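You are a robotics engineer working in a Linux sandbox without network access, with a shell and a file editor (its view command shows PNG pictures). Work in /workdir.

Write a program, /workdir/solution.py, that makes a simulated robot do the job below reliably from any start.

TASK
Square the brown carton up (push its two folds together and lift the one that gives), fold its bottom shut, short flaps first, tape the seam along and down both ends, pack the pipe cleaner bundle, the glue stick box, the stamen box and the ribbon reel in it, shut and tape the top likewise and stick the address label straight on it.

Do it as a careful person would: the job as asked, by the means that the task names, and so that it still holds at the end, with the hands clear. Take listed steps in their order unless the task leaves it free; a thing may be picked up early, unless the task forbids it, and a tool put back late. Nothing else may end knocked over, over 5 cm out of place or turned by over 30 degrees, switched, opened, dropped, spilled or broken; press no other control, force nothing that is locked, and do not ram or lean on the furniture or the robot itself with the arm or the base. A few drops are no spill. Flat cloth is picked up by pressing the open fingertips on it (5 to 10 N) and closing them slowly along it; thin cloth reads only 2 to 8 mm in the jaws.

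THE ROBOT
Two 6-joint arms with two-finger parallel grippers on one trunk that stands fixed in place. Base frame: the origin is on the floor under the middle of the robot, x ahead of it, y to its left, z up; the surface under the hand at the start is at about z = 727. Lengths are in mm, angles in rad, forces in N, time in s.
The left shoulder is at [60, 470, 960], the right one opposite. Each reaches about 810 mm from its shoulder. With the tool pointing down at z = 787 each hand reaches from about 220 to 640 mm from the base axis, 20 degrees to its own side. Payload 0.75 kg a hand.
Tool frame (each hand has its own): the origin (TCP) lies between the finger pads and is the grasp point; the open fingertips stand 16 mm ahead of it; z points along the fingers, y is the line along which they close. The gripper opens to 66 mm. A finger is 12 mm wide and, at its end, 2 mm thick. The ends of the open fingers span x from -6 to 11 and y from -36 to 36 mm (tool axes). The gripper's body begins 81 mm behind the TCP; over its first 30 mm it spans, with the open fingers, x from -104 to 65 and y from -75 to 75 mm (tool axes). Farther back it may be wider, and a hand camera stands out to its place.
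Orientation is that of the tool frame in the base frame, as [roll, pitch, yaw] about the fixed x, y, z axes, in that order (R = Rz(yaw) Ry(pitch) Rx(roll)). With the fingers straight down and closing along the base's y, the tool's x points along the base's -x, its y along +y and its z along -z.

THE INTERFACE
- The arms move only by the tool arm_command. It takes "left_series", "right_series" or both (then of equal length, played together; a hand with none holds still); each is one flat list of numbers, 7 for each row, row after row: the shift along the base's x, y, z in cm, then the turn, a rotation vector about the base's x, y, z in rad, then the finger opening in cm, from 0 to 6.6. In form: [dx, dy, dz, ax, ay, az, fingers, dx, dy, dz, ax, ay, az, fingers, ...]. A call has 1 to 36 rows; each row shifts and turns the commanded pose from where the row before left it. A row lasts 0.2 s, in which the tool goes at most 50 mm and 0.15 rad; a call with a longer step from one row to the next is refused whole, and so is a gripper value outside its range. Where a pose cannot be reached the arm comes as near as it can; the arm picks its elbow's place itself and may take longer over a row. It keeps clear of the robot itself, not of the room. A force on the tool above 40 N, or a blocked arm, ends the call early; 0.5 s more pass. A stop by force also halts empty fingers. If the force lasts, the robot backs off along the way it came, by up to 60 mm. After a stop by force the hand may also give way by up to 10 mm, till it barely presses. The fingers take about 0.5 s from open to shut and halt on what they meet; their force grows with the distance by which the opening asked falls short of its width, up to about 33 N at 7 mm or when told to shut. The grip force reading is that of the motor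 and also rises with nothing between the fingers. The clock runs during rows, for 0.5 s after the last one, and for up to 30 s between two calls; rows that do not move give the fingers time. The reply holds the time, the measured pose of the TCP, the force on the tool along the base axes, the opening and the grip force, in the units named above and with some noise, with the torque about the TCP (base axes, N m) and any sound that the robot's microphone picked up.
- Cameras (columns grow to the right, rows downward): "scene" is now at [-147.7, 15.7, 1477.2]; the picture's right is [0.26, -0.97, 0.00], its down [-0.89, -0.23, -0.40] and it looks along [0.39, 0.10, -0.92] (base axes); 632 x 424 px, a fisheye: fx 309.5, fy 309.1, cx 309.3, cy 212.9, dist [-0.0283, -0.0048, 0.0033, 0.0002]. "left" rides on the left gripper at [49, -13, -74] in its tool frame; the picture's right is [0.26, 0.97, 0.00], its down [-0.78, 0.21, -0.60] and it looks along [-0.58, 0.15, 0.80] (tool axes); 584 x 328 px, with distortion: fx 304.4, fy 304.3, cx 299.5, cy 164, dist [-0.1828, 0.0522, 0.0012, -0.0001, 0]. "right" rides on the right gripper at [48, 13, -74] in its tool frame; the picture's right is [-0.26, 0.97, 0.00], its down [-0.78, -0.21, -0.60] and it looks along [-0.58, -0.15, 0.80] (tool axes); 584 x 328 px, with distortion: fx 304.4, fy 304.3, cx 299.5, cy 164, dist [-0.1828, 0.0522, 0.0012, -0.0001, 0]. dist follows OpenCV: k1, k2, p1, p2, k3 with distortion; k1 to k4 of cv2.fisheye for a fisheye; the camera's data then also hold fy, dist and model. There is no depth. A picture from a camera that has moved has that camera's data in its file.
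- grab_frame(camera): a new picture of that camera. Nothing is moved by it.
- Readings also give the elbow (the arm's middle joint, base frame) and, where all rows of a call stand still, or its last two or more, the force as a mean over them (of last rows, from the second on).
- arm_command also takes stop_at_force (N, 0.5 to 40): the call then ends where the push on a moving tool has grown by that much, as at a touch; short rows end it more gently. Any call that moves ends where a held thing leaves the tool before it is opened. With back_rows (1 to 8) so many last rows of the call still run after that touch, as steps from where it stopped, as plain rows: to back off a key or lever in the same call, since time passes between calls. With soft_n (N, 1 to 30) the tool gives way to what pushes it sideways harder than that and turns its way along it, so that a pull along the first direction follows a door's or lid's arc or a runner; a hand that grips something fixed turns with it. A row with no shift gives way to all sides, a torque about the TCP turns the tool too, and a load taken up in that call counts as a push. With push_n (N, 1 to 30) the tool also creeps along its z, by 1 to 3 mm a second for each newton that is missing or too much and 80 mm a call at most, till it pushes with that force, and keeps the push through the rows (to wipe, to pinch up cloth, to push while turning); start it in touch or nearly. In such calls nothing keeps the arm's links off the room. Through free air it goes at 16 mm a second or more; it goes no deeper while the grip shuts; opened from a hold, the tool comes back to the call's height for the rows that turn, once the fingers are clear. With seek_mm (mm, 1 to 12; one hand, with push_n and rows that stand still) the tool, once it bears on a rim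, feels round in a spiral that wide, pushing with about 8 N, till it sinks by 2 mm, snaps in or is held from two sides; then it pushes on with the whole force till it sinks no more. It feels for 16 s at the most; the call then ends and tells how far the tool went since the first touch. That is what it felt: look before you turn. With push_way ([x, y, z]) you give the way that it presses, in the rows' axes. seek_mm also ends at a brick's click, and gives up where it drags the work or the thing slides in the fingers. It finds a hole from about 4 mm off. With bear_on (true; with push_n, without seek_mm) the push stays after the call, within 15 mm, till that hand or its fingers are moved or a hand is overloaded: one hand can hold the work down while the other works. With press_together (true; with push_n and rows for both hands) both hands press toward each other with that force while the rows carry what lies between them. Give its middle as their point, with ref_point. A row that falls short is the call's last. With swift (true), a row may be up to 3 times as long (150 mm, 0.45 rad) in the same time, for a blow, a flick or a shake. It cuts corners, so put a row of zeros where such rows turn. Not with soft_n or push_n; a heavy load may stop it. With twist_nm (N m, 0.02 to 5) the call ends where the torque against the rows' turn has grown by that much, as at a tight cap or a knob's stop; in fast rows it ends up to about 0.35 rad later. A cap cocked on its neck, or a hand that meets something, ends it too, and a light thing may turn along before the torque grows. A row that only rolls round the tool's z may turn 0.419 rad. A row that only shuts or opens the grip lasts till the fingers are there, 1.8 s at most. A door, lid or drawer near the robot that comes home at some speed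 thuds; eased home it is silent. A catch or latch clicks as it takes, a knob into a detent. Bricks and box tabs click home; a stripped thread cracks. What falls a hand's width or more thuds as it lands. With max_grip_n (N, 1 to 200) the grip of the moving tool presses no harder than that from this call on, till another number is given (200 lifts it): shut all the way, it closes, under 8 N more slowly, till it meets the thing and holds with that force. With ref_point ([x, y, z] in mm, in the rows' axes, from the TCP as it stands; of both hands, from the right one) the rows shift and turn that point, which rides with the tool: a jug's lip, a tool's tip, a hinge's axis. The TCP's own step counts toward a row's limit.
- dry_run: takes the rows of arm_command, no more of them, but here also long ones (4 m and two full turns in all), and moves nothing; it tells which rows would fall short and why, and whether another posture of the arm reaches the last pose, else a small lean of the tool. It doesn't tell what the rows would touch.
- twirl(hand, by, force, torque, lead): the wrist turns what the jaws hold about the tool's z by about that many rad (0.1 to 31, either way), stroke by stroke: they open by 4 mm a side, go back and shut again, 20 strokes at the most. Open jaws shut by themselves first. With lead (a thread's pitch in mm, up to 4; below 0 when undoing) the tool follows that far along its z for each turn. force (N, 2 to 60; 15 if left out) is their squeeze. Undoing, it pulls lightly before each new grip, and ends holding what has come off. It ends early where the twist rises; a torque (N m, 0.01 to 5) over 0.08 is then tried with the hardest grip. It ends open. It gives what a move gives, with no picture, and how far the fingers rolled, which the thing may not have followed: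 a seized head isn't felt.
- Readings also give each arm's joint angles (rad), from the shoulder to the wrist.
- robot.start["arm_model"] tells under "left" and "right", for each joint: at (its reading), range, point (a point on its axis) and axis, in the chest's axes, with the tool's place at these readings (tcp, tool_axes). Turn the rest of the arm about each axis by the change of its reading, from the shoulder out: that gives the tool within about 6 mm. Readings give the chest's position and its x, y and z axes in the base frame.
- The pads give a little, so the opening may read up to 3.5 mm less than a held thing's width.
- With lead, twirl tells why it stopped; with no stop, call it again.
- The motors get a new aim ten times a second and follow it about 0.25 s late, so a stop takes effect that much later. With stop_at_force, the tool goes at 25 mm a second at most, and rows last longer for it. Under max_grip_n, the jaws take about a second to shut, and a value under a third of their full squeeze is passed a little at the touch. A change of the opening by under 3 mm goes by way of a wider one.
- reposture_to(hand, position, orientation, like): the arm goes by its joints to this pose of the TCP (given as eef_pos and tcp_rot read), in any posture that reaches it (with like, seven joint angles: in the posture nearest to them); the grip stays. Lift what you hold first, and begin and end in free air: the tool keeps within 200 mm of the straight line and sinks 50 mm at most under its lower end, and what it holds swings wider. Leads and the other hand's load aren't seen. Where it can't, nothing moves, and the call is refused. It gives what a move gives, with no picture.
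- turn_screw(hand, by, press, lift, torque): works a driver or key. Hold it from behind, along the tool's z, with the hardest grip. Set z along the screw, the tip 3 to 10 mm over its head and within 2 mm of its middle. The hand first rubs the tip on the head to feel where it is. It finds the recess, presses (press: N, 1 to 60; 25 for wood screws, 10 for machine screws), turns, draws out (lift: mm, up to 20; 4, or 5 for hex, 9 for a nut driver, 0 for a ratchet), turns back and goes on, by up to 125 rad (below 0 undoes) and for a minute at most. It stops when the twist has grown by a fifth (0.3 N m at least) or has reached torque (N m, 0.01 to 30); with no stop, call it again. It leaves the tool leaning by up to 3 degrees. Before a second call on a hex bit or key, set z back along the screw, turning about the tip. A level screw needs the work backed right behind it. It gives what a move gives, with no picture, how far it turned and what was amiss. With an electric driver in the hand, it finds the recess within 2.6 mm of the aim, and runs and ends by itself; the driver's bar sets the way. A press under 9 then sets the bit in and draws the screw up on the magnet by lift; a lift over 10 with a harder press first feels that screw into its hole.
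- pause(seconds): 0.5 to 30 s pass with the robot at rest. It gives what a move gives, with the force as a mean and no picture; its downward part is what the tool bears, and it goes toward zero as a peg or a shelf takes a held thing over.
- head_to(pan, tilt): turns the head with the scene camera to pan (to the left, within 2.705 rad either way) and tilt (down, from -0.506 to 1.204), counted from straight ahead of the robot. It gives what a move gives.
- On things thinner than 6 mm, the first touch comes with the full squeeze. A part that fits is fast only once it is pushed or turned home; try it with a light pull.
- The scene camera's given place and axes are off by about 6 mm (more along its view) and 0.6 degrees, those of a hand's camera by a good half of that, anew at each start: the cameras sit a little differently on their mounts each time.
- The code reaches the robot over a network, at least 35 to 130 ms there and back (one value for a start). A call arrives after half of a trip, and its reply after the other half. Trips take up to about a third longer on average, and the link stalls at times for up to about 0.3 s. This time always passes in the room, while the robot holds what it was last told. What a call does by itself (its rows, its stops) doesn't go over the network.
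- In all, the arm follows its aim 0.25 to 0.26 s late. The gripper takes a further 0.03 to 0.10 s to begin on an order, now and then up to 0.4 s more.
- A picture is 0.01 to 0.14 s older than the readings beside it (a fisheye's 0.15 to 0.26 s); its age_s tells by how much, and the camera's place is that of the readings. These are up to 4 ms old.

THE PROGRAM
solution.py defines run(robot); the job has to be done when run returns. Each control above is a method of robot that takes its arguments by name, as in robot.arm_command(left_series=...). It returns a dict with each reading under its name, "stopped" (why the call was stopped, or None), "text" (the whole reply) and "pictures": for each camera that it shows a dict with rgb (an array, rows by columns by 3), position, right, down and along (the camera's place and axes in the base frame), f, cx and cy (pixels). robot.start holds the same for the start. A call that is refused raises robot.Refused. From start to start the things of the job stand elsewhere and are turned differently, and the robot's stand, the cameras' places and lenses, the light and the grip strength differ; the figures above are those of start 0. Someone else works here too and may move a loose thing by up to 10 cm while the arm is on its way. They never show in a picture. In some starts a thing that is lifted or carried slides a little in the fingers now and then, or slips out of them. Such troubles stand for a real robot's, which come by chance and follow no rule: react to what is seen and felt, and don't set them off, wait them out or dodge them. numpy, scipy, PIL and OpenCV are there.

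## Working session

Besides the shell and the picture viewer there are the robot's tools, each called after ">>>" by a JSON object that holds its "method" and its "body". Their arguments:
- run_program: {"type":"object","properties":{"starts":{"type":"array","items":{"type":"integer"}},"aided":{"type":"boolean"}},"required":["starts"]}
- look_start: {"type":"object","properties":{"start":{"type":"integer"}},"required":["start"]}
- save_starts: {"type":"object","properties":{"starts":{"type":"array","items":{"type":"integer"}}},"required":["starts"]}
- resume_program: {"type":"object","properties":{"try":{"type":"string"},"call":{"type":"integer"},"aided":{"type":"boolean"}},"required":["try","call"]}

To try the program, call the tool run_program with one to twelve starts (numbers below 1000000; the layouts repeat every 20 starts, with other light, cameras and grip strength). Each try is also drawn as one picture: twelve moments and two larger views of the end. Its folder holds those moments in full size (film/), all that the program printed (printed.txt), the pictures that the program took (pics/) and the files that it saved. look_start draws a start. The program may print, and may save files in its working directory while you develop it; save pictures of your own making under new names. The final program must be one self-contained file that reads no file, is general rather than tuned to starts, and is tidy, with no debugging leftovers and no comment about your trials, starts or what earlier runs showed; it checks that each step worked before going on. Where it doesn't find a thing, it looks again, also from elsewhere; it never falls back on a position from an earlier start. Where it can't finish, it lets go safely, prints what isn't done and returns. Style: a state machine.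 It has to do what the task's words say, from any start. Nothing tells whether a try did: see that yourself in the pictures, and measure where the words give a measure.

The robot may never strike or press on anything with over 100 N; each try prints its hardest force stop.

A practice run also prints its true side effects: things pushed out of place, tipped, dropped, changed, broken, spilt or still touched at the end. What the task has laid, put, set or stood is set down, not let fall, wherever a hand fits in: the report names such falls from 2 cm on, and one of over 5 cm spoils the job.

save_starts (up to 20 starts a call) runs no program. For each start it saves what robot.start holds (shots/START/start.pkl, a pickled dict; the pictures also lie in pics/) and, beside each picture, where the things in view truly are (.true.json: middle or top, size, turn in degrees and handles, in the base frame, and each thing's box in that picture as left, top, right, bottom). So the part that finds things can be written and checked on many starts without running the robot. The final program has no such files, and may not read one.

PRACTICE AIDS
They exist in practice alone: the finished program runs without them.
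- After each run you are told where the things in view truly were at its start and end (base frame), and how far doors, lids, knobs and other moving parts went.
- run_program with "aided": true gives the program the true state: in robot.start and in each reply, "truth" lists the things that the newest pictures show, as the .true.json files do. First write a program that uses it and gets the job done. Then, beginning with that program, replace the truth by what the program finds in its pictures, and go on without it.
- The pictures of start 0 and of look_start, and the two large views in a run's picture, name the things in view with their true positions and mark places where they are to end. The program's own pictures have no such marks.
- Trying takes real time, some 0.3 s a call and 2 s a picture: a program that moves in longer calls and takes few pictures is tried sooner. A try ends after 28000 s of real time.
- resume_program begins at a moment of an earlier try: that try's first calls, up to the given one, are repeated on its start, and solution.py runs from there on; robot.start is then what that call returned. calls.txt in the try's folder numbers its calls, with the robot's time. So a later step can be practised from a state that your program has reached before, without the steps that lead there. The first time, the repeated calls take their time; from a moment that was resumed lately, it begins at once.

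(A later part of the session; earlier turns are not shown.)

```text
truly, at the end (base frame, mm): brown carton middle [423.0, -152.0, 779.0], turned -46.0 degrees; address label middle [388.0, -175.0, 832.0], turned -136.0 degrees; blue tape gun middle [379.0, -660.0, 754.0], turned 10.0 degrees; brown carton back top flap middle [341.0, -233.0, 830.0], turned to 89.8 degrees (shut 90.0, open 0.0); brown carton back wall middle [313.0, -259.0, 779.0], turned to 90.4 degrees (shut 90.0, open 0.0); hamper tray middle [316.0, 290.0, 740.0], turned -90.0 degrees; brown carton right wall middle [442.0, -283.0, 779.0], turned to 89.6 degrees (shut 90.0, open 0.0); brown carton left top flap middle [321.0, -156.0, 826.0], turned to 89.7 degrees (shut 90.0, open 0.0); brown carton front top flap middle [396.0, -179.0, 830.0], turned to 90.0 degrees (shut 90.0, open 0.0)
truly, parts that move: brown carton left bottom flap turns from 90 (shut) to 0 (open) degrees: 0 at the start, 0 to 130.3 on the way, 89.7 at the end; brown carton front bottom flap turns from 90 (shut) to 0 (open) degrees: 0 at the start, -0.2 to 90.3 on the way, 89.9 at the end; brown carton left wall turns from 90 (shut) to 0 (open) degrees: 2 at the start, 2 to 135 on the way, 89.6 at the end; brown carton back bottom flap turns from 90 (shut) to 0 (open) degrees: 0 at the start, -0.9 to 90.3 on the way, 89.9 at the end; brown carton back wall turns from 90 (shut) to 0 (open) degrees: 178 at the start, 45 to 178 on the way, 90.4 at the end; brown carton left top flap turns from 90 (shut) to 0 (open) degrees: 0 at the start, 0 to 129.7 on the way, 89.7 at the end; brown carton front top flap turns from 90 (shut) to 0 (open) degrees: 0 at the start, -95 to 90.3 on the way, 90 at the end; brown carton back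 top flap turns from 90 (shut) to 0 (open) degrees: 0 at the start, -96.6 to 90.3 on the way, 89.8 at the end

start 47: the program ran to its end; ended at 1155 s after 524 calls; force stops 0; side effects: none; picture: runs/066_start47/film.png
truly, at the start (base frame, mm): brown carton middle [388.0, -304.0, 729.0], turned -78.0 degrees; pipe cleaner bundle middle [313.0, -68.0, 737.0], turned -3.0 degrees; brown carton inside top [345.0, -313.0, 805.0], turned -78.0 degrees; glue stick box middle [304.0, -11.0, 734.0], turned -1.0 degrees; stamen box middle [291.0, 66.0, 739.0], turned -165.0 degrees; ribbon reel middle [386.0, 75.0, 737.0], turned 41.0 degrees; address label middle [513.0, -22.0, 800.0], turned -87.0 degrees; brown carton left wall middle [382.0, -275.0, 735.0], turned to 2.0 degrees (shut 90.0, open 0.0); brown carton left bottom flap middle [299.0, -292.0, 735.0], turned to 0.0 degrees (shut 90.0, open 0.0); brown carton front bottom flap middle [301.0, -322.0, 729.0], turned to 0.0 degrees (shut 90.0, open 0.0); brown carton left top flap middle [466.0, -258.0, 735.0], turned to 0.0 degrees (shut 90.0, open 0.0); brown carton front top flap middle [475.0, -286.0, 729.0], turned to 0.0 degrees (shut 90.0, open 0.0); brown carton back wall middle [418.0, -451.0, 738.0], turned to 178.0 degrees (shut 90.0, open 0.0); brown carton back bottom flap middle [331.0, -469.0, 738.0], turned to 0.0 degrees (shut 90.0, open 0.0); brown carton back top flap middle [505.0, -433.0, 738.0], turned to 0.0 degrees (shut 90.0, open 0.0); label feeder middle [551.0, -20.0, 762.0], turned -87.0 degrees
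truly, at the end (base frame, mm): brown carton middle [419.0, -154.0, 779.0], turned -45.0 degrees; address label middle [385.0, -174.0, 832.0], turned -136.0 degrees; brown carton back top flap middle [337.0, -235.0, 830.0], turned to 89.9 degrees (shut 90.0, open 0.0); brown carton back wall middle [309.0, -262.0, 779.0], turned to 90.3 degrees (shut 90.0, open 0.0); brown carton right top flap middle [412.0, -257.0, 826.0], turned to 89.7 degrees (shut 90.0, open 0.0); blue tape gun middle [457.0, -655.0, 754.0], turned 11.0 degrees; brown carton right wall middle [439.0, -284.0, 779.0], turned to 89.7 degrees (shut 90.0, open 0.0); hamper tray middle [366.0, 290.0, 740.0], turned -90.0 degrees; brown carton left top flap middle [316.0, -159.0, 826.0], turned to 89.7 degrees (shut 90.0, open 0.0); brown carton front top flap middle [391.0, -180.0, 830.0], turned to 89.9 degrees (shut 90.0, open 0.0)
truly, parts that move: brown carton left wall turns from 90 (shut) to 0 (open) degrees: 2 at the start, 2 to 135 on the way, 89.7 at the end; brown carton left bottom flap turns from 90 (shut) to 0 (open) degrees: 0 at the start, 0 to 130 on the way, 89.7 at the end; brown carton front bottom flap turns from 90 (shut) to 0 (open) degrees: 0 at the start, -0.3 to 90.3 on the way, 89.9 at the end; brown carton left top flap turns from 90 (shut) to 0 (open) degrees: 0 at the start, 0 to 129.8 on the way, 89.7 at the end; brown carton front top flap turns from 90 (shut) to 0 (open) degrees: 0 at the start, -97.3 to 90.1 on the way, 89.9 at the end; brown carton back wall turns from 90 (shut) to 0 (open) degrees: 178 at the start, 45 to 178 on the way, 90.3 at the end; brown carton back bottom flap turns from 90 (shut) to 0 (open) degrees: 0 at the start, -0.7 to 90.3 on the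 way, 89.9 at the end; brown carton back top flap turns from 90 (shut) to 0 (open) degrees: 0 at the start, -98.2 to 90.3 on the way, 89.9 at the end

start 50: the program ran to its end; ended at 574 s after 260 calls; force stops 0; side effects: none; picture: runs/066_start50/film.png
truly, at the start (base frame, mm): brown carton middle [474.0, -203.0, 729.0], turned -97.0 degrees; pipe cleaner bundle middle [334.0, -23.0, 737.0], turned 5.0 degrees; brown carton inside top [430.0, -197.0, 805.0], turned -97.0 degrees; glue stick box middle [326.0, 56.0, 734.0], turned -25.0 degrees; stamen box middle [293.0, 146.0, 739.0], turned -111.0 degrees; ribbon reel middle [385.0, 138.0, 737.0], turned -90.0 degrees; address label middle [456.0, 47.0, 800.0], turned -91.0 degrees; label feeder middle [494.0, 46.0, 762.0], turned -91.0 degrees; brown carton left bottom flap middle [393.0, -162.0, 735.0], turned to 0.0 degrees (shut 90.0, open 0.0); brown carton front bottom flap middle [386.0, -191.0, 729.0], turned to 0.0 degrees (shut 90.0, open 0.0); hamper tray middle [366.0, 340.0, 740.0], turned -90.0 degrees; brown carton left wall middle [478.0, -173.0, 735.0], turned to 2.0 degrees (shut 90.0, open 0.0); brown carton back bottom flap middle [366.0, -340.0, 738.0], turned to 0.0 degrees (shut 90.0, open 0.0); brown carton back wall middle [454.0, -351.0, 738.0], turned to 178.0 degrees (shut 90.0, open 0.0); brown carton left top flap middle [562.0, -184.0, 735.0], turned to 0.0 degrees (shut 90.0, open 0.0); brown carton front top flap middle [562.0, -214.0, 729.0], turned to 0.0 degrees (shut 90.0, open 0.0)
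truly, at the end (base frame, mm): brown carton middle [356.0, -177.0, 779.0], turned -77.0 degrees; pipe cleaner bundle middle [334.0, -23.0, 737.0], turned 5.0 degrees; glue stick box middle [326.0, 56.0, 734.0], turned -25.0 degrees; stamen box middle [293.0, 146.0, 739.0], turned -111.0 degrees; ribbon reel middle [385.0, 138.0, 737.0], turned -90.0 degrees; address label middle [456.0, 47.0, 800.0], turned -91.0 degrees; brown carton right top flap middle [305.0, -298.0, 864.0], turned to -0.0 degrees (shut 90.0, open 0.0); brown carton right wall middle [304.0, -298.0, 779.0], turned to 90.0 degrees (shut 90.0, open 0.0); brown carton back top flap middle [205.0, -211.0, 868.0], turned to -1.7 degrees (shut 90.0, open 0.0); blue tape gun middle [434.0, -606.0, 754.0], turned 7.0 degrees; hamper tray middle [366.0, 340.0, 740.0], turned -90.0 degrees; brown carton back wall middle [206.0, -210.0, 779.0], turned to 90.0 degrees (shut 90.0, open 0.0); brown carton right bottom flap middle [296.0, -261.0, 733.0], turned to 89.8 degrees (shut 90.0, open 0.0); brown carton front top flap middle [365.0, -175.0, 867.0], turned to -13.7 degrees (shut 90.0, open 0.0)
truly, parts that move: brown carton left bottom flap turns from 90 (shut) to 0 (open) degrees: 0 at the start, 0 to 130.1 on the way, 89.8 at the end; brown carton front bottom flap turns from 90 (shut) to 0 (open) degrees: 0 at the start, -0.1 to 90.3 on the way, 90.1 at the end; brown carton left wall turns from 90 (shut) to 0 (open) degrees: 2 at the start, 2 to 135 on the way, 90 at the end; brown carton back bottom flap turns from 90 (shut) to 0 (open) degrees: 0 at the start, -2.2 to 90.3 on the way, 90.1 at the end; brown carton back wall turns from 90 (shut) to 0 (open) degrees: 178 at the start, 45 to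 178 on the way, 90 at the end; brown carton left top flap turns from 90 (shut) to 0 (open) degrees: 0 at the start, -2.6 to 0 on the way, -1.5 at the end; brown carton front top flap turns from 90 (shut) to 0 (open) degrees: 0 at the start, -13.7 to 2.5 on the way, -13.7 at the end; brown carton back top flap turns from 90 (shut) to 0 (open) degrees: 0 at the start, -2.8 to 3.7 on the way, -1.7 at the end

start 51: the program ran to its end; ended at 1205 s after 541 calls; force stops 0; side effects: none; picture: runs/066_start51/film.png
truly, at the start (base frame, mm): brown carton middle [421.0, -89.0, 729.0], turned -68.0 degrees; pipe cleaner bundle middle [367.0, 139.0, 737.0], turned 1.0 degrees; brown carton inside top [380.0, -106.0, 805.0], turned -68.0 degrees; glue stick box middle [387.0, 199.0, 734.0], turned -2.0 degrees; stamen box middle [298.0, 289.0, 739.0], turned -7.0 degrees; ribbon reel middle [407.0, 283.0, 737.0], turned 26.0 degrees; address label middle [481.0, 233.0, 800.0], turned -93.0 degrees; label feeder middle [519.0, 231.0, 762.0], turned -93.0 degrees; brown carton left bottom flap middle [331.0, -93.0, 735.0], turned to 0.0 degrees (shut 90.0, open 0.0); brown carton front bottom flap middle [339.0, -122.0, 729.0], turned to 0.0 degrees (shut 90.0, open 0.0); brown carton left wall middle [410.0, -61.0, 735.0], turned to 2.0 degrees (shut 90.0, open 0.0); hamper tray middle [416.0, 490.0, 740.0], turned -90.0 degrees; brown carton left top flap middle [488.0, -29.0, 735.0], turned to 0.0 degrees (shut 90.0, open 0.0); brown carton front top flap middle [503.0, -56.0, 729.0], turned to 0.0 degrees (shut 90.0, open 0.0); brown carton back bottom flap middle [395.0, -261.0, 738.0], turned to 0.0 degrees (shut 90.0, open 0.0);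 brown carton back wall middle [477.0, -228.0, 738.0], turned to 178.0 degrees (shut 90.0, open 0.0)
truly, at the end (base frame, mm): brown carton middle [414.0, -103.0, 779.0], turned -45.0 degrees; address label middle [382.0, -125.0, 832.0], turned -134.0 degrees; hamper tray middle [416.0, 490.0, 740.0], turned -90.0 degrees; blue tape gun middle [467.0, -448.0, 754.0], turned 10.0 degrees; brown carton back top flap middle [332.0, -184.0, 830.0], turned to 90.0 degrees (shut 90.0, open 0.0); brown carton back wall middle [305.0, -211.0, 779.0], turned to 90.1 degrees (shut 90.0, open 0.0)
truly, parts that move: brown carton left bottom flap turns from 90 (shut) to 0 (open) degrees: 0 at the start, 0 to 129.9 on the way, 89.7 at the end; brown carton front bottom flap turns from 90 (shut) to 0 (open) degrees: 0 at the start, 0 to 90.3 on the way, 89.9 at the end; brown carton left wall turns from 90 (shut) to 0 (open) degrees: 2 at the start, 2 to 135 on the way, 89.9 at the end; brown carton left top flap turns from 90 (shut) to 0 (open) degrees: 0 at the start, 0 to 129.9 on the way, 90 at the end; brown carton front top flap turns from 90 (shut) to 0 (open) degrees: 0 at the start, -94.3 to 90.3 on the way, 90.3 at the end; brown carton back bottom flap turns from 90 (shut) to 0 (open) degrees: 0 at the start, -0.9 to 90.3 on the way, 89.9 at the end; brown carton back wall turns from 90 (shut) to 0 (open) degrees: 178 at the start, 45 to 178 on the way, 90.1 at the end; brown carton back top flap turns from 90 (shut) to 0 (open) degrees: 0 at the start, -97.4 to 90.3 on the way, 90 at the end

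start 52: the program ran to its end; ended at 1122 s after 523 calls; force stops 0; side effects: none; picture: runs/066_start52/film.png
truly, at the start (base frame, mm): brown carton middle [373.0, -198.0, 729.0], turned -91.0 degrees; pipe cleaner bundle middle [393.0, -8.0, 739.0], turned -36.0 degrees; brown carton inside top [329.0, -197.0, 805.0], turned -91.0 degrees; glue stick box middle [321.0, 139.0, 734.0], turned -9.0 degrees; stamen box middle [427.0, 111.0, 739.0], turned -167.0 degrees; ribbon reel middle [577.0, 37.0, 737.0], turned 5.0 degrees; address label middle [518.0, 145.0, 800.0], turned -93.0 degrees; brown carton left wall middle [374.0, -168.0, 735.0], turned to 2.0 degrees (shut 90.0, open 0.0); brown carton left bottom flap middle [289.0, -167.0, 735.0], turned to 0.0 degrees (shut 90.0, open 0.0); brown carton front bottom flap middle [285.0, -197.0, 729.0], turned to 0.0 degrees (shut 90.0, open 0.0); label feeder middle [556.0, 143.0, 762.0], turned -93.0 degrees; brown carton left top flap middle [459.0, -169.0, 735.0], turned to 0.0 degrees (shut 90.0, open 0.0); brown carton back wall middle [372.0, -348.0, 738.0], turned to 178.0 degrees (shut 90.0, open 0.0); brown carton front top flap middle [462.0, -199.0, 729.0], turned to 0.0 degrees (shut 90.0, open 0.0); brown carton back bottom flap middle [283.0, -347.0, 738.0], turned to 0.0 degrees (shut 90.0, open 0.0); brown carton back top flap middle [461.0, -349.0, 738.0], turned to 0.0 degrees (shut 90.0, open 0.0)
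truly, at the end (base frame, mm): brown carton middle [411.0, -147.0, 779.0], turned -46.0 degrees; address label middle [375.0, -171.0, 832.0], turned -135.0 degrees; brown carton back top flap middle [329.0, -228.0, 830.0], turned to 90.0 degrees (shut 90.0, open 0.0); brown carton back wall middle [301.0, -255.0, 779.0], turned to 90.1 degrees (shut 90.0, open 0.0); hamper tray middle [416.0, 390.0, 740.0], turned -90.0 degrees; brown carton right wall middle [431.0, -278.0, 779.0], turned to 89.9 degrees (shut 90.0, open 0.0)
truly, parts that move: brown carton left wall turns from 90 (shut) to 0 (open) degrees: 2 at the start, 2 to 135 on the way, 89.9 at the end; brown carton left bottom flap turns from 90 (shut) to 0 (open) degrees: 0 at the start, 0 to 129.7 on the way, 89.7 at the end; brown carton front bottom flap turns from 90 (shut) to 0 (open) degrees: 0 at the start, -0.4 to 90.3 on the way, 89.9 at the end; brown carton left top flap turns from 90 (shut) to 0 (open) degrees: 0 at the start, 0 to 130.1 on the way, 90 at the end; brown carton back wall turns from 90 (shut) to 0 (open) degrees: 178 at the start, 45 to 178 on the way, 90.1 at the end; brown carton front top flap turns from 90 (shut) to 0 (open) degrees: 0 at the start, -94.9 to 90.3 on the way, 90.3 at the end; brown carton back bottom flap turns from 90 (shut) to 0 (open) degrees: 0 at the start, -1.2 to 90.3 on the way, 89.9 at the end; brown carton back top flap turns from 90 (shut) to 0 (open) degrees: 0 at the start, -94.2 to 90.3 on the way, 90 at the end

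start 56: the program ran to its end; ended at 1159 s after 529 calls; force stops 0; side effects: none; picture: runs/066_start56/film.png
truly, at the start (base frame, mm): brown carton middle [433.0, -105.0, 729.0], turned -90.0 degrees; pipe cleaner bundle middle [383.0, 82.0, 737.0], turned 0.0 degrees; brown carton inside top [388.0, -105.0, 805.0], turned -90.0 degrees; glue stick box middle [363.0, 155.0, 734.0], turned -2.0 degrees; stamen box middle [376.0, 247.0, 739.0], turned -163.0 degrees; ribbon reel middle [488.0, 140.0, 737.0], turned 92.0 degrees; address label middle [556.0, 145.0, 800.0], turned -90.0 degrees; brown carton left wall middle [433.0, -75.0, 735.0], turned to 2.0 degrees (shut 90.0, open 0.0); brown carton left bottom flap middle [348.0, -75.0, 735.0], turned to 0.0 degrees (shut 90.0, open 0.0); brown carton front bottom flap middle [344.0, -105.0, 729.0], turned to 0.0 degrees (shut 90.0, open 0.0); brown carton left top flap middle [518.0, -75.0, 735.0], turned to 0.0 degrees (shut 90.0, open 0.0); brown carton back wall middle [433.0, -255.0, 738.0], turned to 178.0 degrees (shut 90.0, open 0.0); brown carton back bottom flap middle [344.0, -255.0, 738.0], turned to 0.0 degrees (shut 90.0, open 0.0); brown carton front top flap middle [522.0, -105.0, 729.0], turned to 0.0 degrees (shut 90.0, open 0.0); brown carton back top flap middle [522.0, -255.0, 738.0], turned to 0.0 degrees (shut 90.0, open 0.0); label feeder middle [594.0, 145.0, 762.0], turned -90.0 degrees
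truly, at the end (base frame, mm): brown carton middle [409.0, -97.0, 779.0], turned -45.0 degrees; address label middle [376.0, -120.0, 832.0], turned -134.0 degrees; hamper tray middle [416.0, 440.0, 740.0], turned -90.0 degrees; blue tape gun middle [468.0, -508.0, 754.0], turned 10.0 degrees; brown carton back top flap middle [327.0, -179.0, 830.0], turned to 90.0 degrees (shut 90.0, open 0.0); brown carton back wall middle [300.0, -206.0, 779.0], turned to 90.1 degrees (shut 90.0, open 0.0)
truly, parts that move: brown carton left wall turns from 90 (shut) to 0 (open) degrees: 2 at the start, 2 to 135 on the way, 89.9 at the end; brown carton left bottom flap turns from 90 (shut) to 0 (open) degrees: 0 at the start, 0 to 129.8 on the way, 89.7 at the end; brown carton front bottom flap turns from 90 (shut) to 0 (open) degrees: 0 at the start, -0.9 to 90.3 on the way, 89.9 at the end; brown carton left top flap turns from 90 (shut) to 0 (open) degrees: 0 at the start, 0 to 129.7 on the way, 90 at the end; brown carton back wall turns from 90 (shut) to 0 (open) degrees: 178 at the start, 45 to 178 on the way, 90.1 at the end; brown carton back bottom flap turns from 90 (shut) to 0 (open) degrees: 0 at the start, -9.8 to 90.3 on the way, 89.9 at the end; brown carton front top flap turns from 90 (shut) to 0 (open) degrees: 0 at the start, -93.5 to 90.3 on the way, 90.3 at the end; brown carton back top flap turns from 90 (shut) to 0 (open) degrees: 0 at the start, -100.3 to 90.3 on the way, 90 at the end

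start 57: the program ran to its end; ended at 1181 s after 542 calls; force stops 0; side effects: none; picture: runs/066_start57/film.png
truly, at the start (base frame, mm): brown carton middle [433.0, -255.0, 729.0], turned -90.0 degrees; pipe cleaner bundle middle [428.0, -82.0, 737.0], turned -10.0 degrees; brown carton inside top [388.0, -255.0, 805.0], turned -90.0 degrees; glue stick box middle [363.0, 5.0, 734.0], turned -2.0 degrees; stamen box middle [349.0, 73.0, 739.0], turned -169.0 degrees; ribbon reel middle [466.0, 69.0, 737.0], turned -58.0 degrees; address label middle [556.0, -5.0, 800.0], turned -90.0 degrees; brown carton back wall middle [433.0, -405.0, 738.0], turned to 178.0 degrees (shut 90.0, open 0.0); brown carton back top flap middle [522.0, -405.0, 738.0], turned to 0.0 degrees (shut 90.0, open 0.0); brown carton back bottom flap middle [344.0, -405.0, 738.0], turned to 0.0 degrees (shut 90.0, open 0.0); brown carton left wall middle [433.0, -225.0, 735.0], turned to 2.0 degrees (shut 90.0, open 0.0); brown carton front top flap middle [522.0, -255.0, 729.0], turned to 0.0 degrees (shut 90.0, open 0.0); brown carton front bottom flap middle [344.0, -255.0, 729.0], turned to 0.0 degrees (shut 90.0, open 0.0); brown carton left top flap middle [518.0, -225.0, 735.0], turned to 0.0 degrees (shut 90.0, open 0.0); brown carton left bottom flap middle [348.0, -225.0, 735.0], turned to 0.0 degrees (shut 90.0, open 0.0); blue tape gun middle [462.0, -661.0, 754.0], turned 10.0 degrees
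truly, at the end (base frame, mm): brown carton middle [411.0, -142.0, 779.0], turned -44.0 degrees; address label middle [380.0, -166.0, 832.0], turned -134.0 degrees; brown carton back top flap middle [332.0, -226.0, 830.0], turned to 90.0 degrees (shut 90.0, open 0.0); brown carton back wall middle [305.0, -253.0, 779.0], turned to 90.5 degrees (shut 90.0, open 0.0); blue tape gun middle [462.0, -662.0, 754.0], turned 9.0 degrees; hamper tray middle [416.0, 290.0, 740.0], turned -90.0 degrees; brown carton left top flap middle [309.0, -150.0, 826.0], turned to 89.9 degrees (shut 90.0, open 0.0); brown carton front top flap middle [385.0, -169.0, 830.0], turned to 90.3 degrees (shut 90.0, open 0.0)
truly, parts that move: brown carton back wall turns from 90 (shut) to 0 (open) degrees: 178 at the start, 45 to 178 on the way, 90.5 at the end; brown carton back top flap turns from 90 (shut) to 0 (open) degrees: 0 at the start, -98.7 to 90.3 on the way, 90 at the end; brown carton back bottom flap turns from 90 (shut) to 0 (open) degrees: 0 at the start, -4.9 to 90.3 on the way, 89.9 at the end; brown carton left wall turns from 90 (shut) to 0 (open) degrees: 2 at the start, 2 to 135 on the way, 89.5 at the end; brown carton front top flap turns from 90 (shut) to 0 (open) degrees: 0 at the start, -97.1 to 90.3 on the way, 90.3 at the end; brown carton front bottom flap turns from 90 (shut) to 0 (open) degrees: 0 at the start, -0.2 to 90.3 on the way, 90 at the end; brown carton left top flap turns from 90 (shut) to 0 (open) degrees: 0 at the start, 0 to 129.7 on the way, 89.9 at the end; brown carton left bottom flap turns from 90 (shut) to 0 (open) degrees: 0 at the start, 0 to 130.2 on the way, 89.7 at the end

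start 58: the program ran to its end; ended at 1144 s after 521 calls; force stops 0; side effects: none; picture: runs/066_start58/film.png
truly, at the start (base frame, mm): brown carton middle [388.0, -274.0, 729.0], turned -102.0 degrees; pipe cleaner bundle middle [363.0, -79.0, 739.0], turned 21.0 degrees; brown carton inside top [344.0, -265.0, 805.0], turned -102.0 degrees; glue stick box middle [383.0, 15.0, 734.0], turned 10.0 degrees; stamen box middle [243.0, -32.0, 739.0], turned -81.0 degrees; ribbon reel middle [396.0, 88.0, 737.0], turned -88.0 degrees; address label middle [501.0, -27.0, 800.0], turned -101.0 degrees; brown carton back wall middle [357.0, -420.0, 738.0], turned to 178.0 degrees (shut 90.0, open 0.0); brown carton left wall middle [394.0, -244.0, 735.0], turned to 2.0 degrees (shut 90.0, open 0.0); brown carton back bottom flap middle [270.0, -402.0, 738.0], turned to 0.0 degrees (shut 90.0, open 0.0); brown carton back top flap middle [444.0, -439.0, 738.0], turned to 0.0 degrees (shut 90.0, open 0.0); brown carton front bottom flap middle [301.0, -255.0, 729.0], turned to 0.0 degrees (shut 90.0, open 0.0); brown carton front top flap middle [475.0, -292.0, 729.0], turned to 0.0 degrees (shut 90.0, open 0.0); brown carton left bottom flap middle [311.0, -227.0, 735.0], turned to 0.0 degrees (shut 90.0, open 0.0); brown carton left top flap middle [477.0, -262.0, 735.0], turned to 0.0 degrees (shut 90.0, open 0.0); label feeder middle [539.0, -34.0, 762.0], turned -101.0 degrees
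truly, at the end (base frame, mm): brown carton middle [413.0, -149.0, 779.0], turned -45.0 degrees; address label middle [378.0, -174.0, 832.0], turned -135.0 degrees; brown carton back top flap middle [331.0, -231.0, 830.0], turned to 89.9 degrees (shut 90.0, open 0.0); brown carton back wall middle [304.0, -258.0, 779.0], turned to 90.1 degrees (shut 90.0, open 0.0); blue tape gun middle [437.0, -655.0, 754.0], turned 5.0 degrees; brown carton right top flap middle [407.0, -252.0, 826.0], turned to 89.8 degrees (shut 90.0, open 0.0); hamper tray middle [366.0, 290.0, 740.0], turned -90.0 degrees; brown carton right wall middle [433.0, -279.0, 779.0], turned to 89.9 degrees (shut 90.0, open 0.0); brown carton left top flap middle [310.0, -155.0, 826.0], turned to 89.8 degrees (shut 90.0, open 0.0); brown carton front top flap middle [385.0, -176.0, 830.0], turned to 90.1 degrees (shut 90.0, open 0.0)
truly, parts that move: brown carton back wall turns from 90 (shut) to 0 (open) degrees: 178 at the start, 45 to 178 on the way, 90.1 at the end; brown carton left wall turns from 90 (shut) to 0 (open) degrees: 2 at the start, 2 to 135 on the way, 89.9 at the end; brown carton back bottom flap turns from 90 (shut) to 0 (open) degrees: 0 at the start, -4.3 to 90.3 on the way, 89.9 at the end; brown carton back top flap turns from 90 (shut) to 0 (open) degrees: 0 at the start, -99.5 to 90.3 on the way, 89.9 at the end; brown carton front bottom flap turns from 90 (shut) to 0 (open) degrees: 0 at the start, -0.4 to 90.3 on the way, 89.9 at the end; brown carton front top flap turns from 90 (shut) to 0 (open) degrees: 0 at the start, -97.3 to 90.3 on the way, 90.1 at the end; brown carton left bottom flap turns from 90 (shut) to 0 (open) degrees: 0 at the start, 0 to 130.3 on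 the way, 89.7 at the end; brown carton left top flap turns from 90 (shut) to 0 (open) degrees: 0 at the start, 0 to 130.2 on the way, 89.8 at the end

start 59: the program ran to its end; ended at 1102 s after 525 calls; force stops 0; side effects: none; picture: runs/066_start59/film.png
truly, at the start (base frame, mm): brown carton middle [377.0, -130.0, 729.0], turned -86.0 degrees; pipe cleaner bundle middle [417.0, 28.0, 739.0], turned -179.0 degrees; brown carton inside top [332.0, -132.0, 805.0], turned -86.0 degrees; glue stick box middle [286.0, 120.0, 734.0], turned 20.0 degrees; stamen box middle [396.0, 109.0, 739.0], turned 124.0 degrees; ribbon reel middle [460.0, 223.0, 737.0], turned -100.0 degrees; address label middle [557.0, 118.0, 800.0], turned -82.0 degrees; brown carton left wall middle [375.0, -100.0, 735.0], turned to 2.0 degrees (shut 90.0, open 0.0); brown carton back wall middle [386.0, -279.0, 738.0], turned to 178.0 degrees (shut 90.0, open 0.0); brown carton left bottom flap middle [290.0, -105.0, 735.0], turned to 0.0 degrees (shut 90.0, open 0.0); brown carton front bottom flap middle [288.0, -135.0, 729.0], turned to 0.0 degrees (shut 90.0, open 0.0); brown carton left top flap middle [460.0, -94.0, 735.0], turned to 0.0 degrees (shut 90.0, open 0.0); brown carton front top flap middle [466.0, -124.0, 729.0], turned to 0.0 degrees (shut 90.0, open 0.0); brown carton back bottom flap middle [298.0, -285.0, 738.0], turned to 0.0 degrees (shut 90.0, open 0.0); brown carton back top flap middle [475.0, -274.0, 738.0], turned to 0.0 degrees (shut 90.0, open 0.0); label feeder middle [594.0, 123.0, 762.0], turned -82.0 degrees
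truly, at the end (base frame, mm): brown carton middle [415.0, -112.0, 779.0], turned -46.0 degrees; address label middle [380.0, -134.0, 832.0], turned -135.0 degrees; hamper tray middle [366.0, 440.0, 740.0], turned -90.0 degrees; blue tape gun middle [437.0, -519.0, 754.0], turned 10.0 degrees; brown carton back top flap middle [332.0, -192.0, 830.0], turned to 90.0 degrees (shut 90.0, open 0.0); brown carton back wall middle [304.0, -219.0, 779.0], turned to 90.1 degrees (shut 90.0, open 0.0)
truly, parts that move: brown carton left wall turns from 90 (shut) to 0 (open) degrees: 2 at the start, 2 to 135 on the way, 89.9 at the end; brown carton back wall turns from 90 (shut) to 0 (open) degrees: 178 at the start, 45 to 178 on the way, 90.1 at the end; brown carton left bottom flap turns from 90 (shut) to 0 (open) degrees: 0 at the start, 0 to 129.7 on the way, 89.7 at the end; brown carton front bottom flap turns from 90 (shut) to 0 (open) degrees: 0 at the start, -0.1 to 90.3 on the way, 89.9 at the end; brown carton left top flap turns from 90 (shut) to 0 (open) degrees: 0 at the start, 0 to 129.6 on the way, 89.9 at the end; brown carton front top flap turns from 90 (shut) to 0 (open) degrees: 0 at the start, -98.6 to 90.2 on the way, 90.2 at the end; brown carton back bottom flap turns from 90 (shut) to 0 (open) degrees: 0 at the start, -1.1 to 90.3 on the way, 89.9 at the end; brown carton back top flap turns from 90 (shut) to 0 (open) degrees: 0 at the start, -99.1 to 90.3 on the way, 90 at the end
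```

```bash
cd /workdir/dev; ./fl 066 170 8
```

```text
-- 066_start21
#283 632s   TEXT [] stopped in row 9 (right hand): the held thing left the tool; the commanded pose is now the measured one
#283 632s pack: stopped in row 9 (right hand): the held thing left the tool; the commanded pose is now the measured one
#290 643s check_packed: the glue stick box is not in the carton
#516 1120s The job is done.
-- 066_start41
#51 117s make_room: the fingers missed the ribbon reel
#507 1160s The job is done.
-- 066_start45
#255 583s pack: the fingers missed the glue stick box
#264 597s check_packed: the glue stick box is not in the carton
#506 1124s The job is done.
-- 066_start46
#250 591s pack: the fingers missed the stamen box
#258 606s check_packed: the stamen box is not in the carton
#540 1217s The job is done.
-- 066_start47
#324 732s pack: the pipe cleaner bundle is no longer where it was
#524 1155s The job is done.
-- 066_start50
#226 509s spread_flaps: the carton does not look as it should
#233 521s spread_flaps: the carton does not look as it should
#240 533s spread_flaps: the carton does not look as it should
#247 545s spread_flaps: the carton does not look as it should
#254 557s spread_flaps: the carton does not look as it should
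#260 574s Not done: pack the items; shut and tape its top; stick the label on straight
-- 066_start51
#541 1205s The job is done.
-- 066_start52
#254 574s pack: the fingers missed the glue stick box
#516 1109s check_label: an arm fell short of a pose
#523 1122s The job is done.
-- 066_start56
#291 649s pack: the fingers missed the stamen box
#299 666s check_packed: the stamen box is not in the carton
#529 1158s The job is done.
-- 066_start57
#76 167s square: the carton stayed flat
#93 202s square: the carton stayed flat
#542 1181s The job is done.
-- 066_start58
#55 123s make_room: the fingers missed the stamen box
#521 1144s The job is done.
-- 066_start59
#525 1102s The job is done.
```

```bash
cd /workdir/dev; grep -E '^#2(0[5-9]|1|2[0-6])[0-9]? ' ../runs/066_start50/out.txt | grep -v '^#2. ' | cut -c1-150; python3 tr.py 066_start50 208 226 | cut -c1-200; cat src/35_carton.py
```

```text
#205 460s   fit [ 360.5 -202.5    5.2] err [ 2.2 -1.6  2.4] 0.3 [90, 90, 90, 90]
#216 489s == turn_over -> spread_flaps bbf=90 fbf=90 lbf=90 lw=90 rbf=90 rw=90
#218 491s   fit [ 355.5 -201.5    4.5] err [0.2 0.4 1.6] 0.35 [0, -34, 0, 0]
#224 505s == spread_flaps -> spread_flaps bbf=90 btf=-2 fbf=90 ftf=-14 lbf=90 lw=90 rw=90
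#226 509s   fit [ 331.  -173.    -0.8] err [ 49.6  21.4 -13.4] 0.17 [-30, -6, -4, 6]
#226 509s   fit [ 348.  -159.5  -10. ] err [ 66.6  34.9 -22.7] 0.19 [-30, -20, -4, 2]
#226 509s   fit [ 331.  -173.    -0.8] err [ 49.6  21.4 -13.4] 0.17 [-30, -6, -4, 6]
#226 509s == spread_flaps -> None btf=-2 ftf=-14 lbf=90 lw=90 rbf=90 rw=90
#226 509s spread_flaps: the carton does not look as it should
208  469 L[345.6 -94.6 852.7] F[-3 16 4] w0 R[373.5 -314.9 846.4] F[3 -15 -3] w66 C[ 283 -209  854] y4 t90 lw=90 lbf=90 rbf=90 fbf=90 bbf=90
209  471 L[339.9 -94.1 895.9] F[-2 14 -6] w0 R[370.8 -312.6 903.4] F[8 -13 -2] w66 C[ 280 -209  903] y5 t90 lw=90 lbf=90 rbf=90 fbf=90 bbf=90
210  473 L[344.6 -90.9 901.3] F[-6 20 0] w0 R[367.9 -311.1 902.4] F[6 -16 -3] w66 C[ 280 -204  905] y3 t90 lw=90 lbf=90 rbf=90 fbf=90 bbf=90
211  474 L[346. -90.8 902.1] F[-6 20 -1] w0 R[368.5 -311.1 902.2] F[5 -17 -2] w66 C[ 281 -204  905] y3 t90 lw=90 lbf=90 rbf=90 fbf=90 bbf=90
212  482 L[355.2 -89.7 903.7] F[-2 14 0] w0 R[362.4 -310.5 904.2] F[4 -13 -3] w66 C[ 428 -195  901] y4 t90 lw=90 lbf=90 rbf=90 fbf=90 bbf=90
213  484 L[354.1 -88.1 784.6] F[-3 19 3] w0 R[361.6 -308.5 788.1] F[-4 -15  1] w66 C[ 427 -194  783] y4 t90 lw=90 lbf=90 rbf=90 fbf=90 bbf=90
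214  485 L[357.8 -88.6 778. ] F[-6 25 10] w0 R[365.3 -308.9 781.3] F[-2 -15 12] w66 C[ 430 -194  779] y4 t90 lw=90 lbf=90 rbf=90 fbf=90 bbf=90
215  487 L[360.6 -89.6 777.9] F[-2 1 2] w0 R[368.5 -311.4 774.8] F[0 -1 3] w66 C[ 432 -198  779] y3 t90 lw=90 rbf=90 lbf=90 fbf=90 bbf=90
216  489 L[353.8 -43.7 787.8] F[3 -5 -4] w0 R[366.1 -356.6 787. ] F[-1 1 -3] w66 C[ 432 -198  779] y3 t90 lw=90 rbf=90 lbf=90 bbf=90 fbf=90
217  491 L[350.7 39.2 986.7] F[0 0 -3] w66 R[351.8 -439.  988.1] F[0 0 -2] w66 C[ 432 -198  779] y3 t90 lw=90 lbf=90 rbf=90
219  496 L[300.7 -160.5 933.6] F[-3 9 -2] w0 R[449.4 -149.1 931.7] F[-5 -2 0] w0 C[ 432 -198  779] y3 t90 lw=90 lbf=90 bbf=90 fbf=90
220  497 L[298.4 -160.3 884.9] F[4 -8 1] w0 R[445.3 -151.1 906.8] F[3 -2 17] w0 C[ 432 -198  779] y3 t90 btf=-3 lw=90 lbf=90 bbf=90 fbf=90
221  499 L[215.8 -169.1 870.1] F[3 -9 0] w0 R[480. -155.2 857. ] F[-5 -2 0] w0 C[ 362 -144  783] y28 t91 ftf=-14 lw=90 lbf=90 bbf=90 fbf=90
222  501 L[211.4 -165.9 849.9] F[0 1 2] w0 R[477.2 -152.8 832.8] F[0 1 2] w0 C[ 362 -157  791] y23 t94 btf=-3 lw=90 ftf=-14 lbf=90 bbf=90 fbf=90
223  502 L[232. -169.3 839.4] F[0 -3 16] w0 R[473. -149.8 820.1] F[-6 -3 1] w0 C[ 358 -182  780] y13 t90 ltf=-3 lw=90 ftf=-14 lbf=90 bbf=90 fbf=90
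224  505 L[253. -164.1 929.9] F[0 0 -3] w0 R[452.4 -150.6 930.5] F[2 0 -3] w0 C[ 356 -177  779] y13 t90 ftf=-14 lw=90 lbf=90 bbf=90
225  509 L[353.8 37.6 988.2] F[3 -4 0] w66 R[352.6 -439.  991.3] F[0 1 0] w66 C[ 356 -177  779] y13 t90 ftf=-14 lw=90 lbf=90

# -------------------------------------------------------- the carton, set up

HALF_WIDTH, HALF_LENGTH, CARD, FLAP = 76.7, 107.0, 3.5, 75.5
# Each wall's outward direction, its distance from the middle, half its width and half its height.
WALLS = {"near": (-X, HALF_WIDTH, HALF_LENGTH, 51), "far": (X, HALF_WIDTH, HALF_LENGTH, 51),
         "left": (Y, HALF_LENGTH, HALF_WIDTH, 47), "right": (-Y, HALF_LENGTH, HALF_WIDTH, 47)}
LONG_FLAP = {"left": "near", "right": "far"}           # the one that each hand works


class Carton:
    """The squared carton, on its open flaps (stilts) or on its shut bottom. Its frame
    has y along the seam and its origin level with the upper long flaps' hinges.
    flaps holds the upper flaps' angles from upright, inward."""

    def __init__(self, place, stilts, flaps=()):
        self.place, self.stilts = vec(*place), stilts
        self.flaps = dict.fromkeys(WALLS, 0.0) | dict(flaps)
        self.score = 0.0

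    @property
    def R(self):
        return rz(self.place[2])

    @property
    def top(self):
        return at_height(self.place, MAT + 102 + (FLAP if self.stilts else CARD / 2))

    @property
    def middle(self):
        return self.top - 51 * Z

    def at(self, x, y, z):
        return self.top + self.R @ vec(x, y, z)

    def on_flap(self, name, angle, radius, off=0, y=0):
        """The point at a radius from a flap's hinge and off mm outside it, at an angle."""
        out, distance, _, height = WALLS[name]
        return self.at(*out * (distance - radius * sin(angle) + off * cos(angle)) + Y * y
                       + Z * (height - 51 + radius * cos(angle) + off * sin(angle)))

    def blocks(self, margin=0):
        spread = FLAP * sin(max(0, -min(self.flaps.values())))
        return [Block(self.place, vec(HALF_WIDTH + wider, HALF_LENGTH) + CARD + margin,
                      self.top[2] + CARD + FLAP * max(cos(self.flaps[name]) for name in names))
                for wider, names in ((0, HANDS), (spread, LONG_FLAP.values()))]

    def panels(self):
        """The upper flaps and then the sides below them, each as a corner and two edges."""
        upper, rest = [], []
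        for name, (out, distance, width, height) in WALLS.items():
            across, angle = np.cross(Z, out), self.flaps[name]
            hinge = out * (distance + 1) + Z * (height - 51)
            upper.append((hinge - across * (width - 2), across * 2 * (width - 2),
                          FLAP * (Z * cos(angle) - out * sin(angle))))
            rest.append((hinge - across * width, across * 2 * width, Z * (MAT - self.top[2] - hinge[2])))
        return np.array(upper + rest)

    def lines(self, eye):
        """Points on the panels' edges that an eye sees, in the carton's frame, with each
        edge's direction and the direction into its panel."""
        panels, found = self.panels(), []
        for (corner, a, b), angle in itertools.zip_longest(panels, self.flaps.values(), fillvalue=0):
            sides = [(corner + b, a, -b), (corner, b, a), (corner + a, b, -a)]
            if abs(angle) > 25:
                sides.append((corner, a, b))
            for start, way, inward in sides:
                shares = np.arange(4, norm(way), 8)[:, None] / norm(way)
                found.append(np.broadcast_arrays(start + shares * way, unit(way), unit(inward)))
        points, ways, inward = np.hstack(found)
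        rays = (eye - self.top) @ self.R - points
        rays /= np.linalg.norm(rays, axis=1, keepdims=True)
        seen = np.ones(len(points), bool)
        for corner, a, b in panels:
            normal = np.cross(a, b)
            ahead = (corner - points) @ normal / (rays @ normal + 1e-9)
            hit = points + ahead[:, None] * rays - corner
            seen &= ~((ahead > 4) & (abs(hit @ a / (a @ a) - 0.5) < 0.5)
                      & (abs(hit @ b / (b @ b) - 0.5) < 0.5))
        return points[seen], ways[seen], inward[seen]

    def match(self, camera, places, stride=1):
        """For each place, how well each point of the carton's edges agrees with the picture."""
        points, ways, inward = (some[::stride] for some in self.lines(camera.p))
        turns = Rotation.from_euler("z", places[:, 2:], degrees=True).as_matrix().transpose(0, 2, 1)
        tops = np.column_stack([places[:, :2], np.full(len(places), self.top[2])])[:, None]
        pixels, onward, inside = (camera.project(tops + some @ turns)
                                  for some in (points, points + ways, points + 8 * inward))
        along = onward - pixels
        along /= np.linalg.norm(along, axis=-1, keepdims=True)
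        slopes = sample(camera.slopes, pixels)
        contrast = np.linalg.norm(slopes[..., :2] * along[..., 1:] - slopes[..., 2:] * along[..., :1],
                                  axis=-1)
        foreign = sample(camera.colour("slate pale blue"), inside)
        return (contrast / (contrast + 5) - 0.3 - 0.5 * foreign) * sample(camera.clear, pixels)

    def fit(self, camera, spread=20, turn=8, swing=20):
        """Settle the place and the flaps' angles on a picture."""
        for spread, turn, swing, step in ((spread, turn, swing, 4), (4, 2, min(swing, 8), 1),
                                          (1, 0.5, 0, 0.5)):
            shifts = np.arange(-spread, spread + 0.1, step)
            places = self.place + lattice(shifts, shifts, np.arange(-turn, turn + 0.1, step / 2))
            scores = np.concatenate([self.match(camera, some, 1 + spread // 30).sum(1)
                                     for some in np.array_split(places, len(places) // 1500 + 1)])
            self.place = places[scores.argmax()]
            for name, angle in self.flaps.items():
                tried = {}
                for self.flaps[name] in angle + np.arange(-swing, swing + 0.1, 2):
                    tried[self.flaps[name]] = self.match(camera, self.place[None]).sum()
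                self.flaps[name] = max(tried, key=lambda a: tried[a] - abs(a - angle) / 50)
        agreement = self.match(camera, self.place[None])
        self.score = agreement.sum() / max(np.count_nonzero(agreement), 80)
        return self


CREASE = vec(0, -30, 0)                      # the flat carton's crease on the mat, from its middle
FOLD_RADIUS = {"left": 210, "right": 150}    # from that crease to each fold


class Tube(Carton):
    """The carton on its side, opened by an angle. Its place is that of the flat carton."""

    def __init__(self, place, angle):
        super().__init__(place, False)
        self.flaps, self.angle = {}, angle
        self.across = Y * FOLD_RADIUS["left"]
        self.upward = vec(0, -cos(angle), sin(angle)) * FOLD_RADIUS["right"]

    @property
    def top(self):
        return at_height(self.place, MAT + CARD)

    @property
    def middle(self):
        return self.at(*CREASE + (self.across + self.upward) / 2)

    def blocks(self):
        return [Block(at_height(self.middle, self.place[2]),
                      (51 + FLAP, HALF_LENGTH + CARD + abs(self.upward[1]) / 2),
                      MAT + 3 * CARD + self.upward[2])]

    def panels(self):
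        ways = (self.across, self.upward, -self.across, -self.upward)
        return np.array([(CREASE + end - way + CARD * np.cross(unit(way), X), way, X * side * (depth + FLAP))
                         for end, way, depth in zip(np.cumsum(ways, axis=0), ways, (51, 47) * 2)
                         for side in (1, -1)])
```

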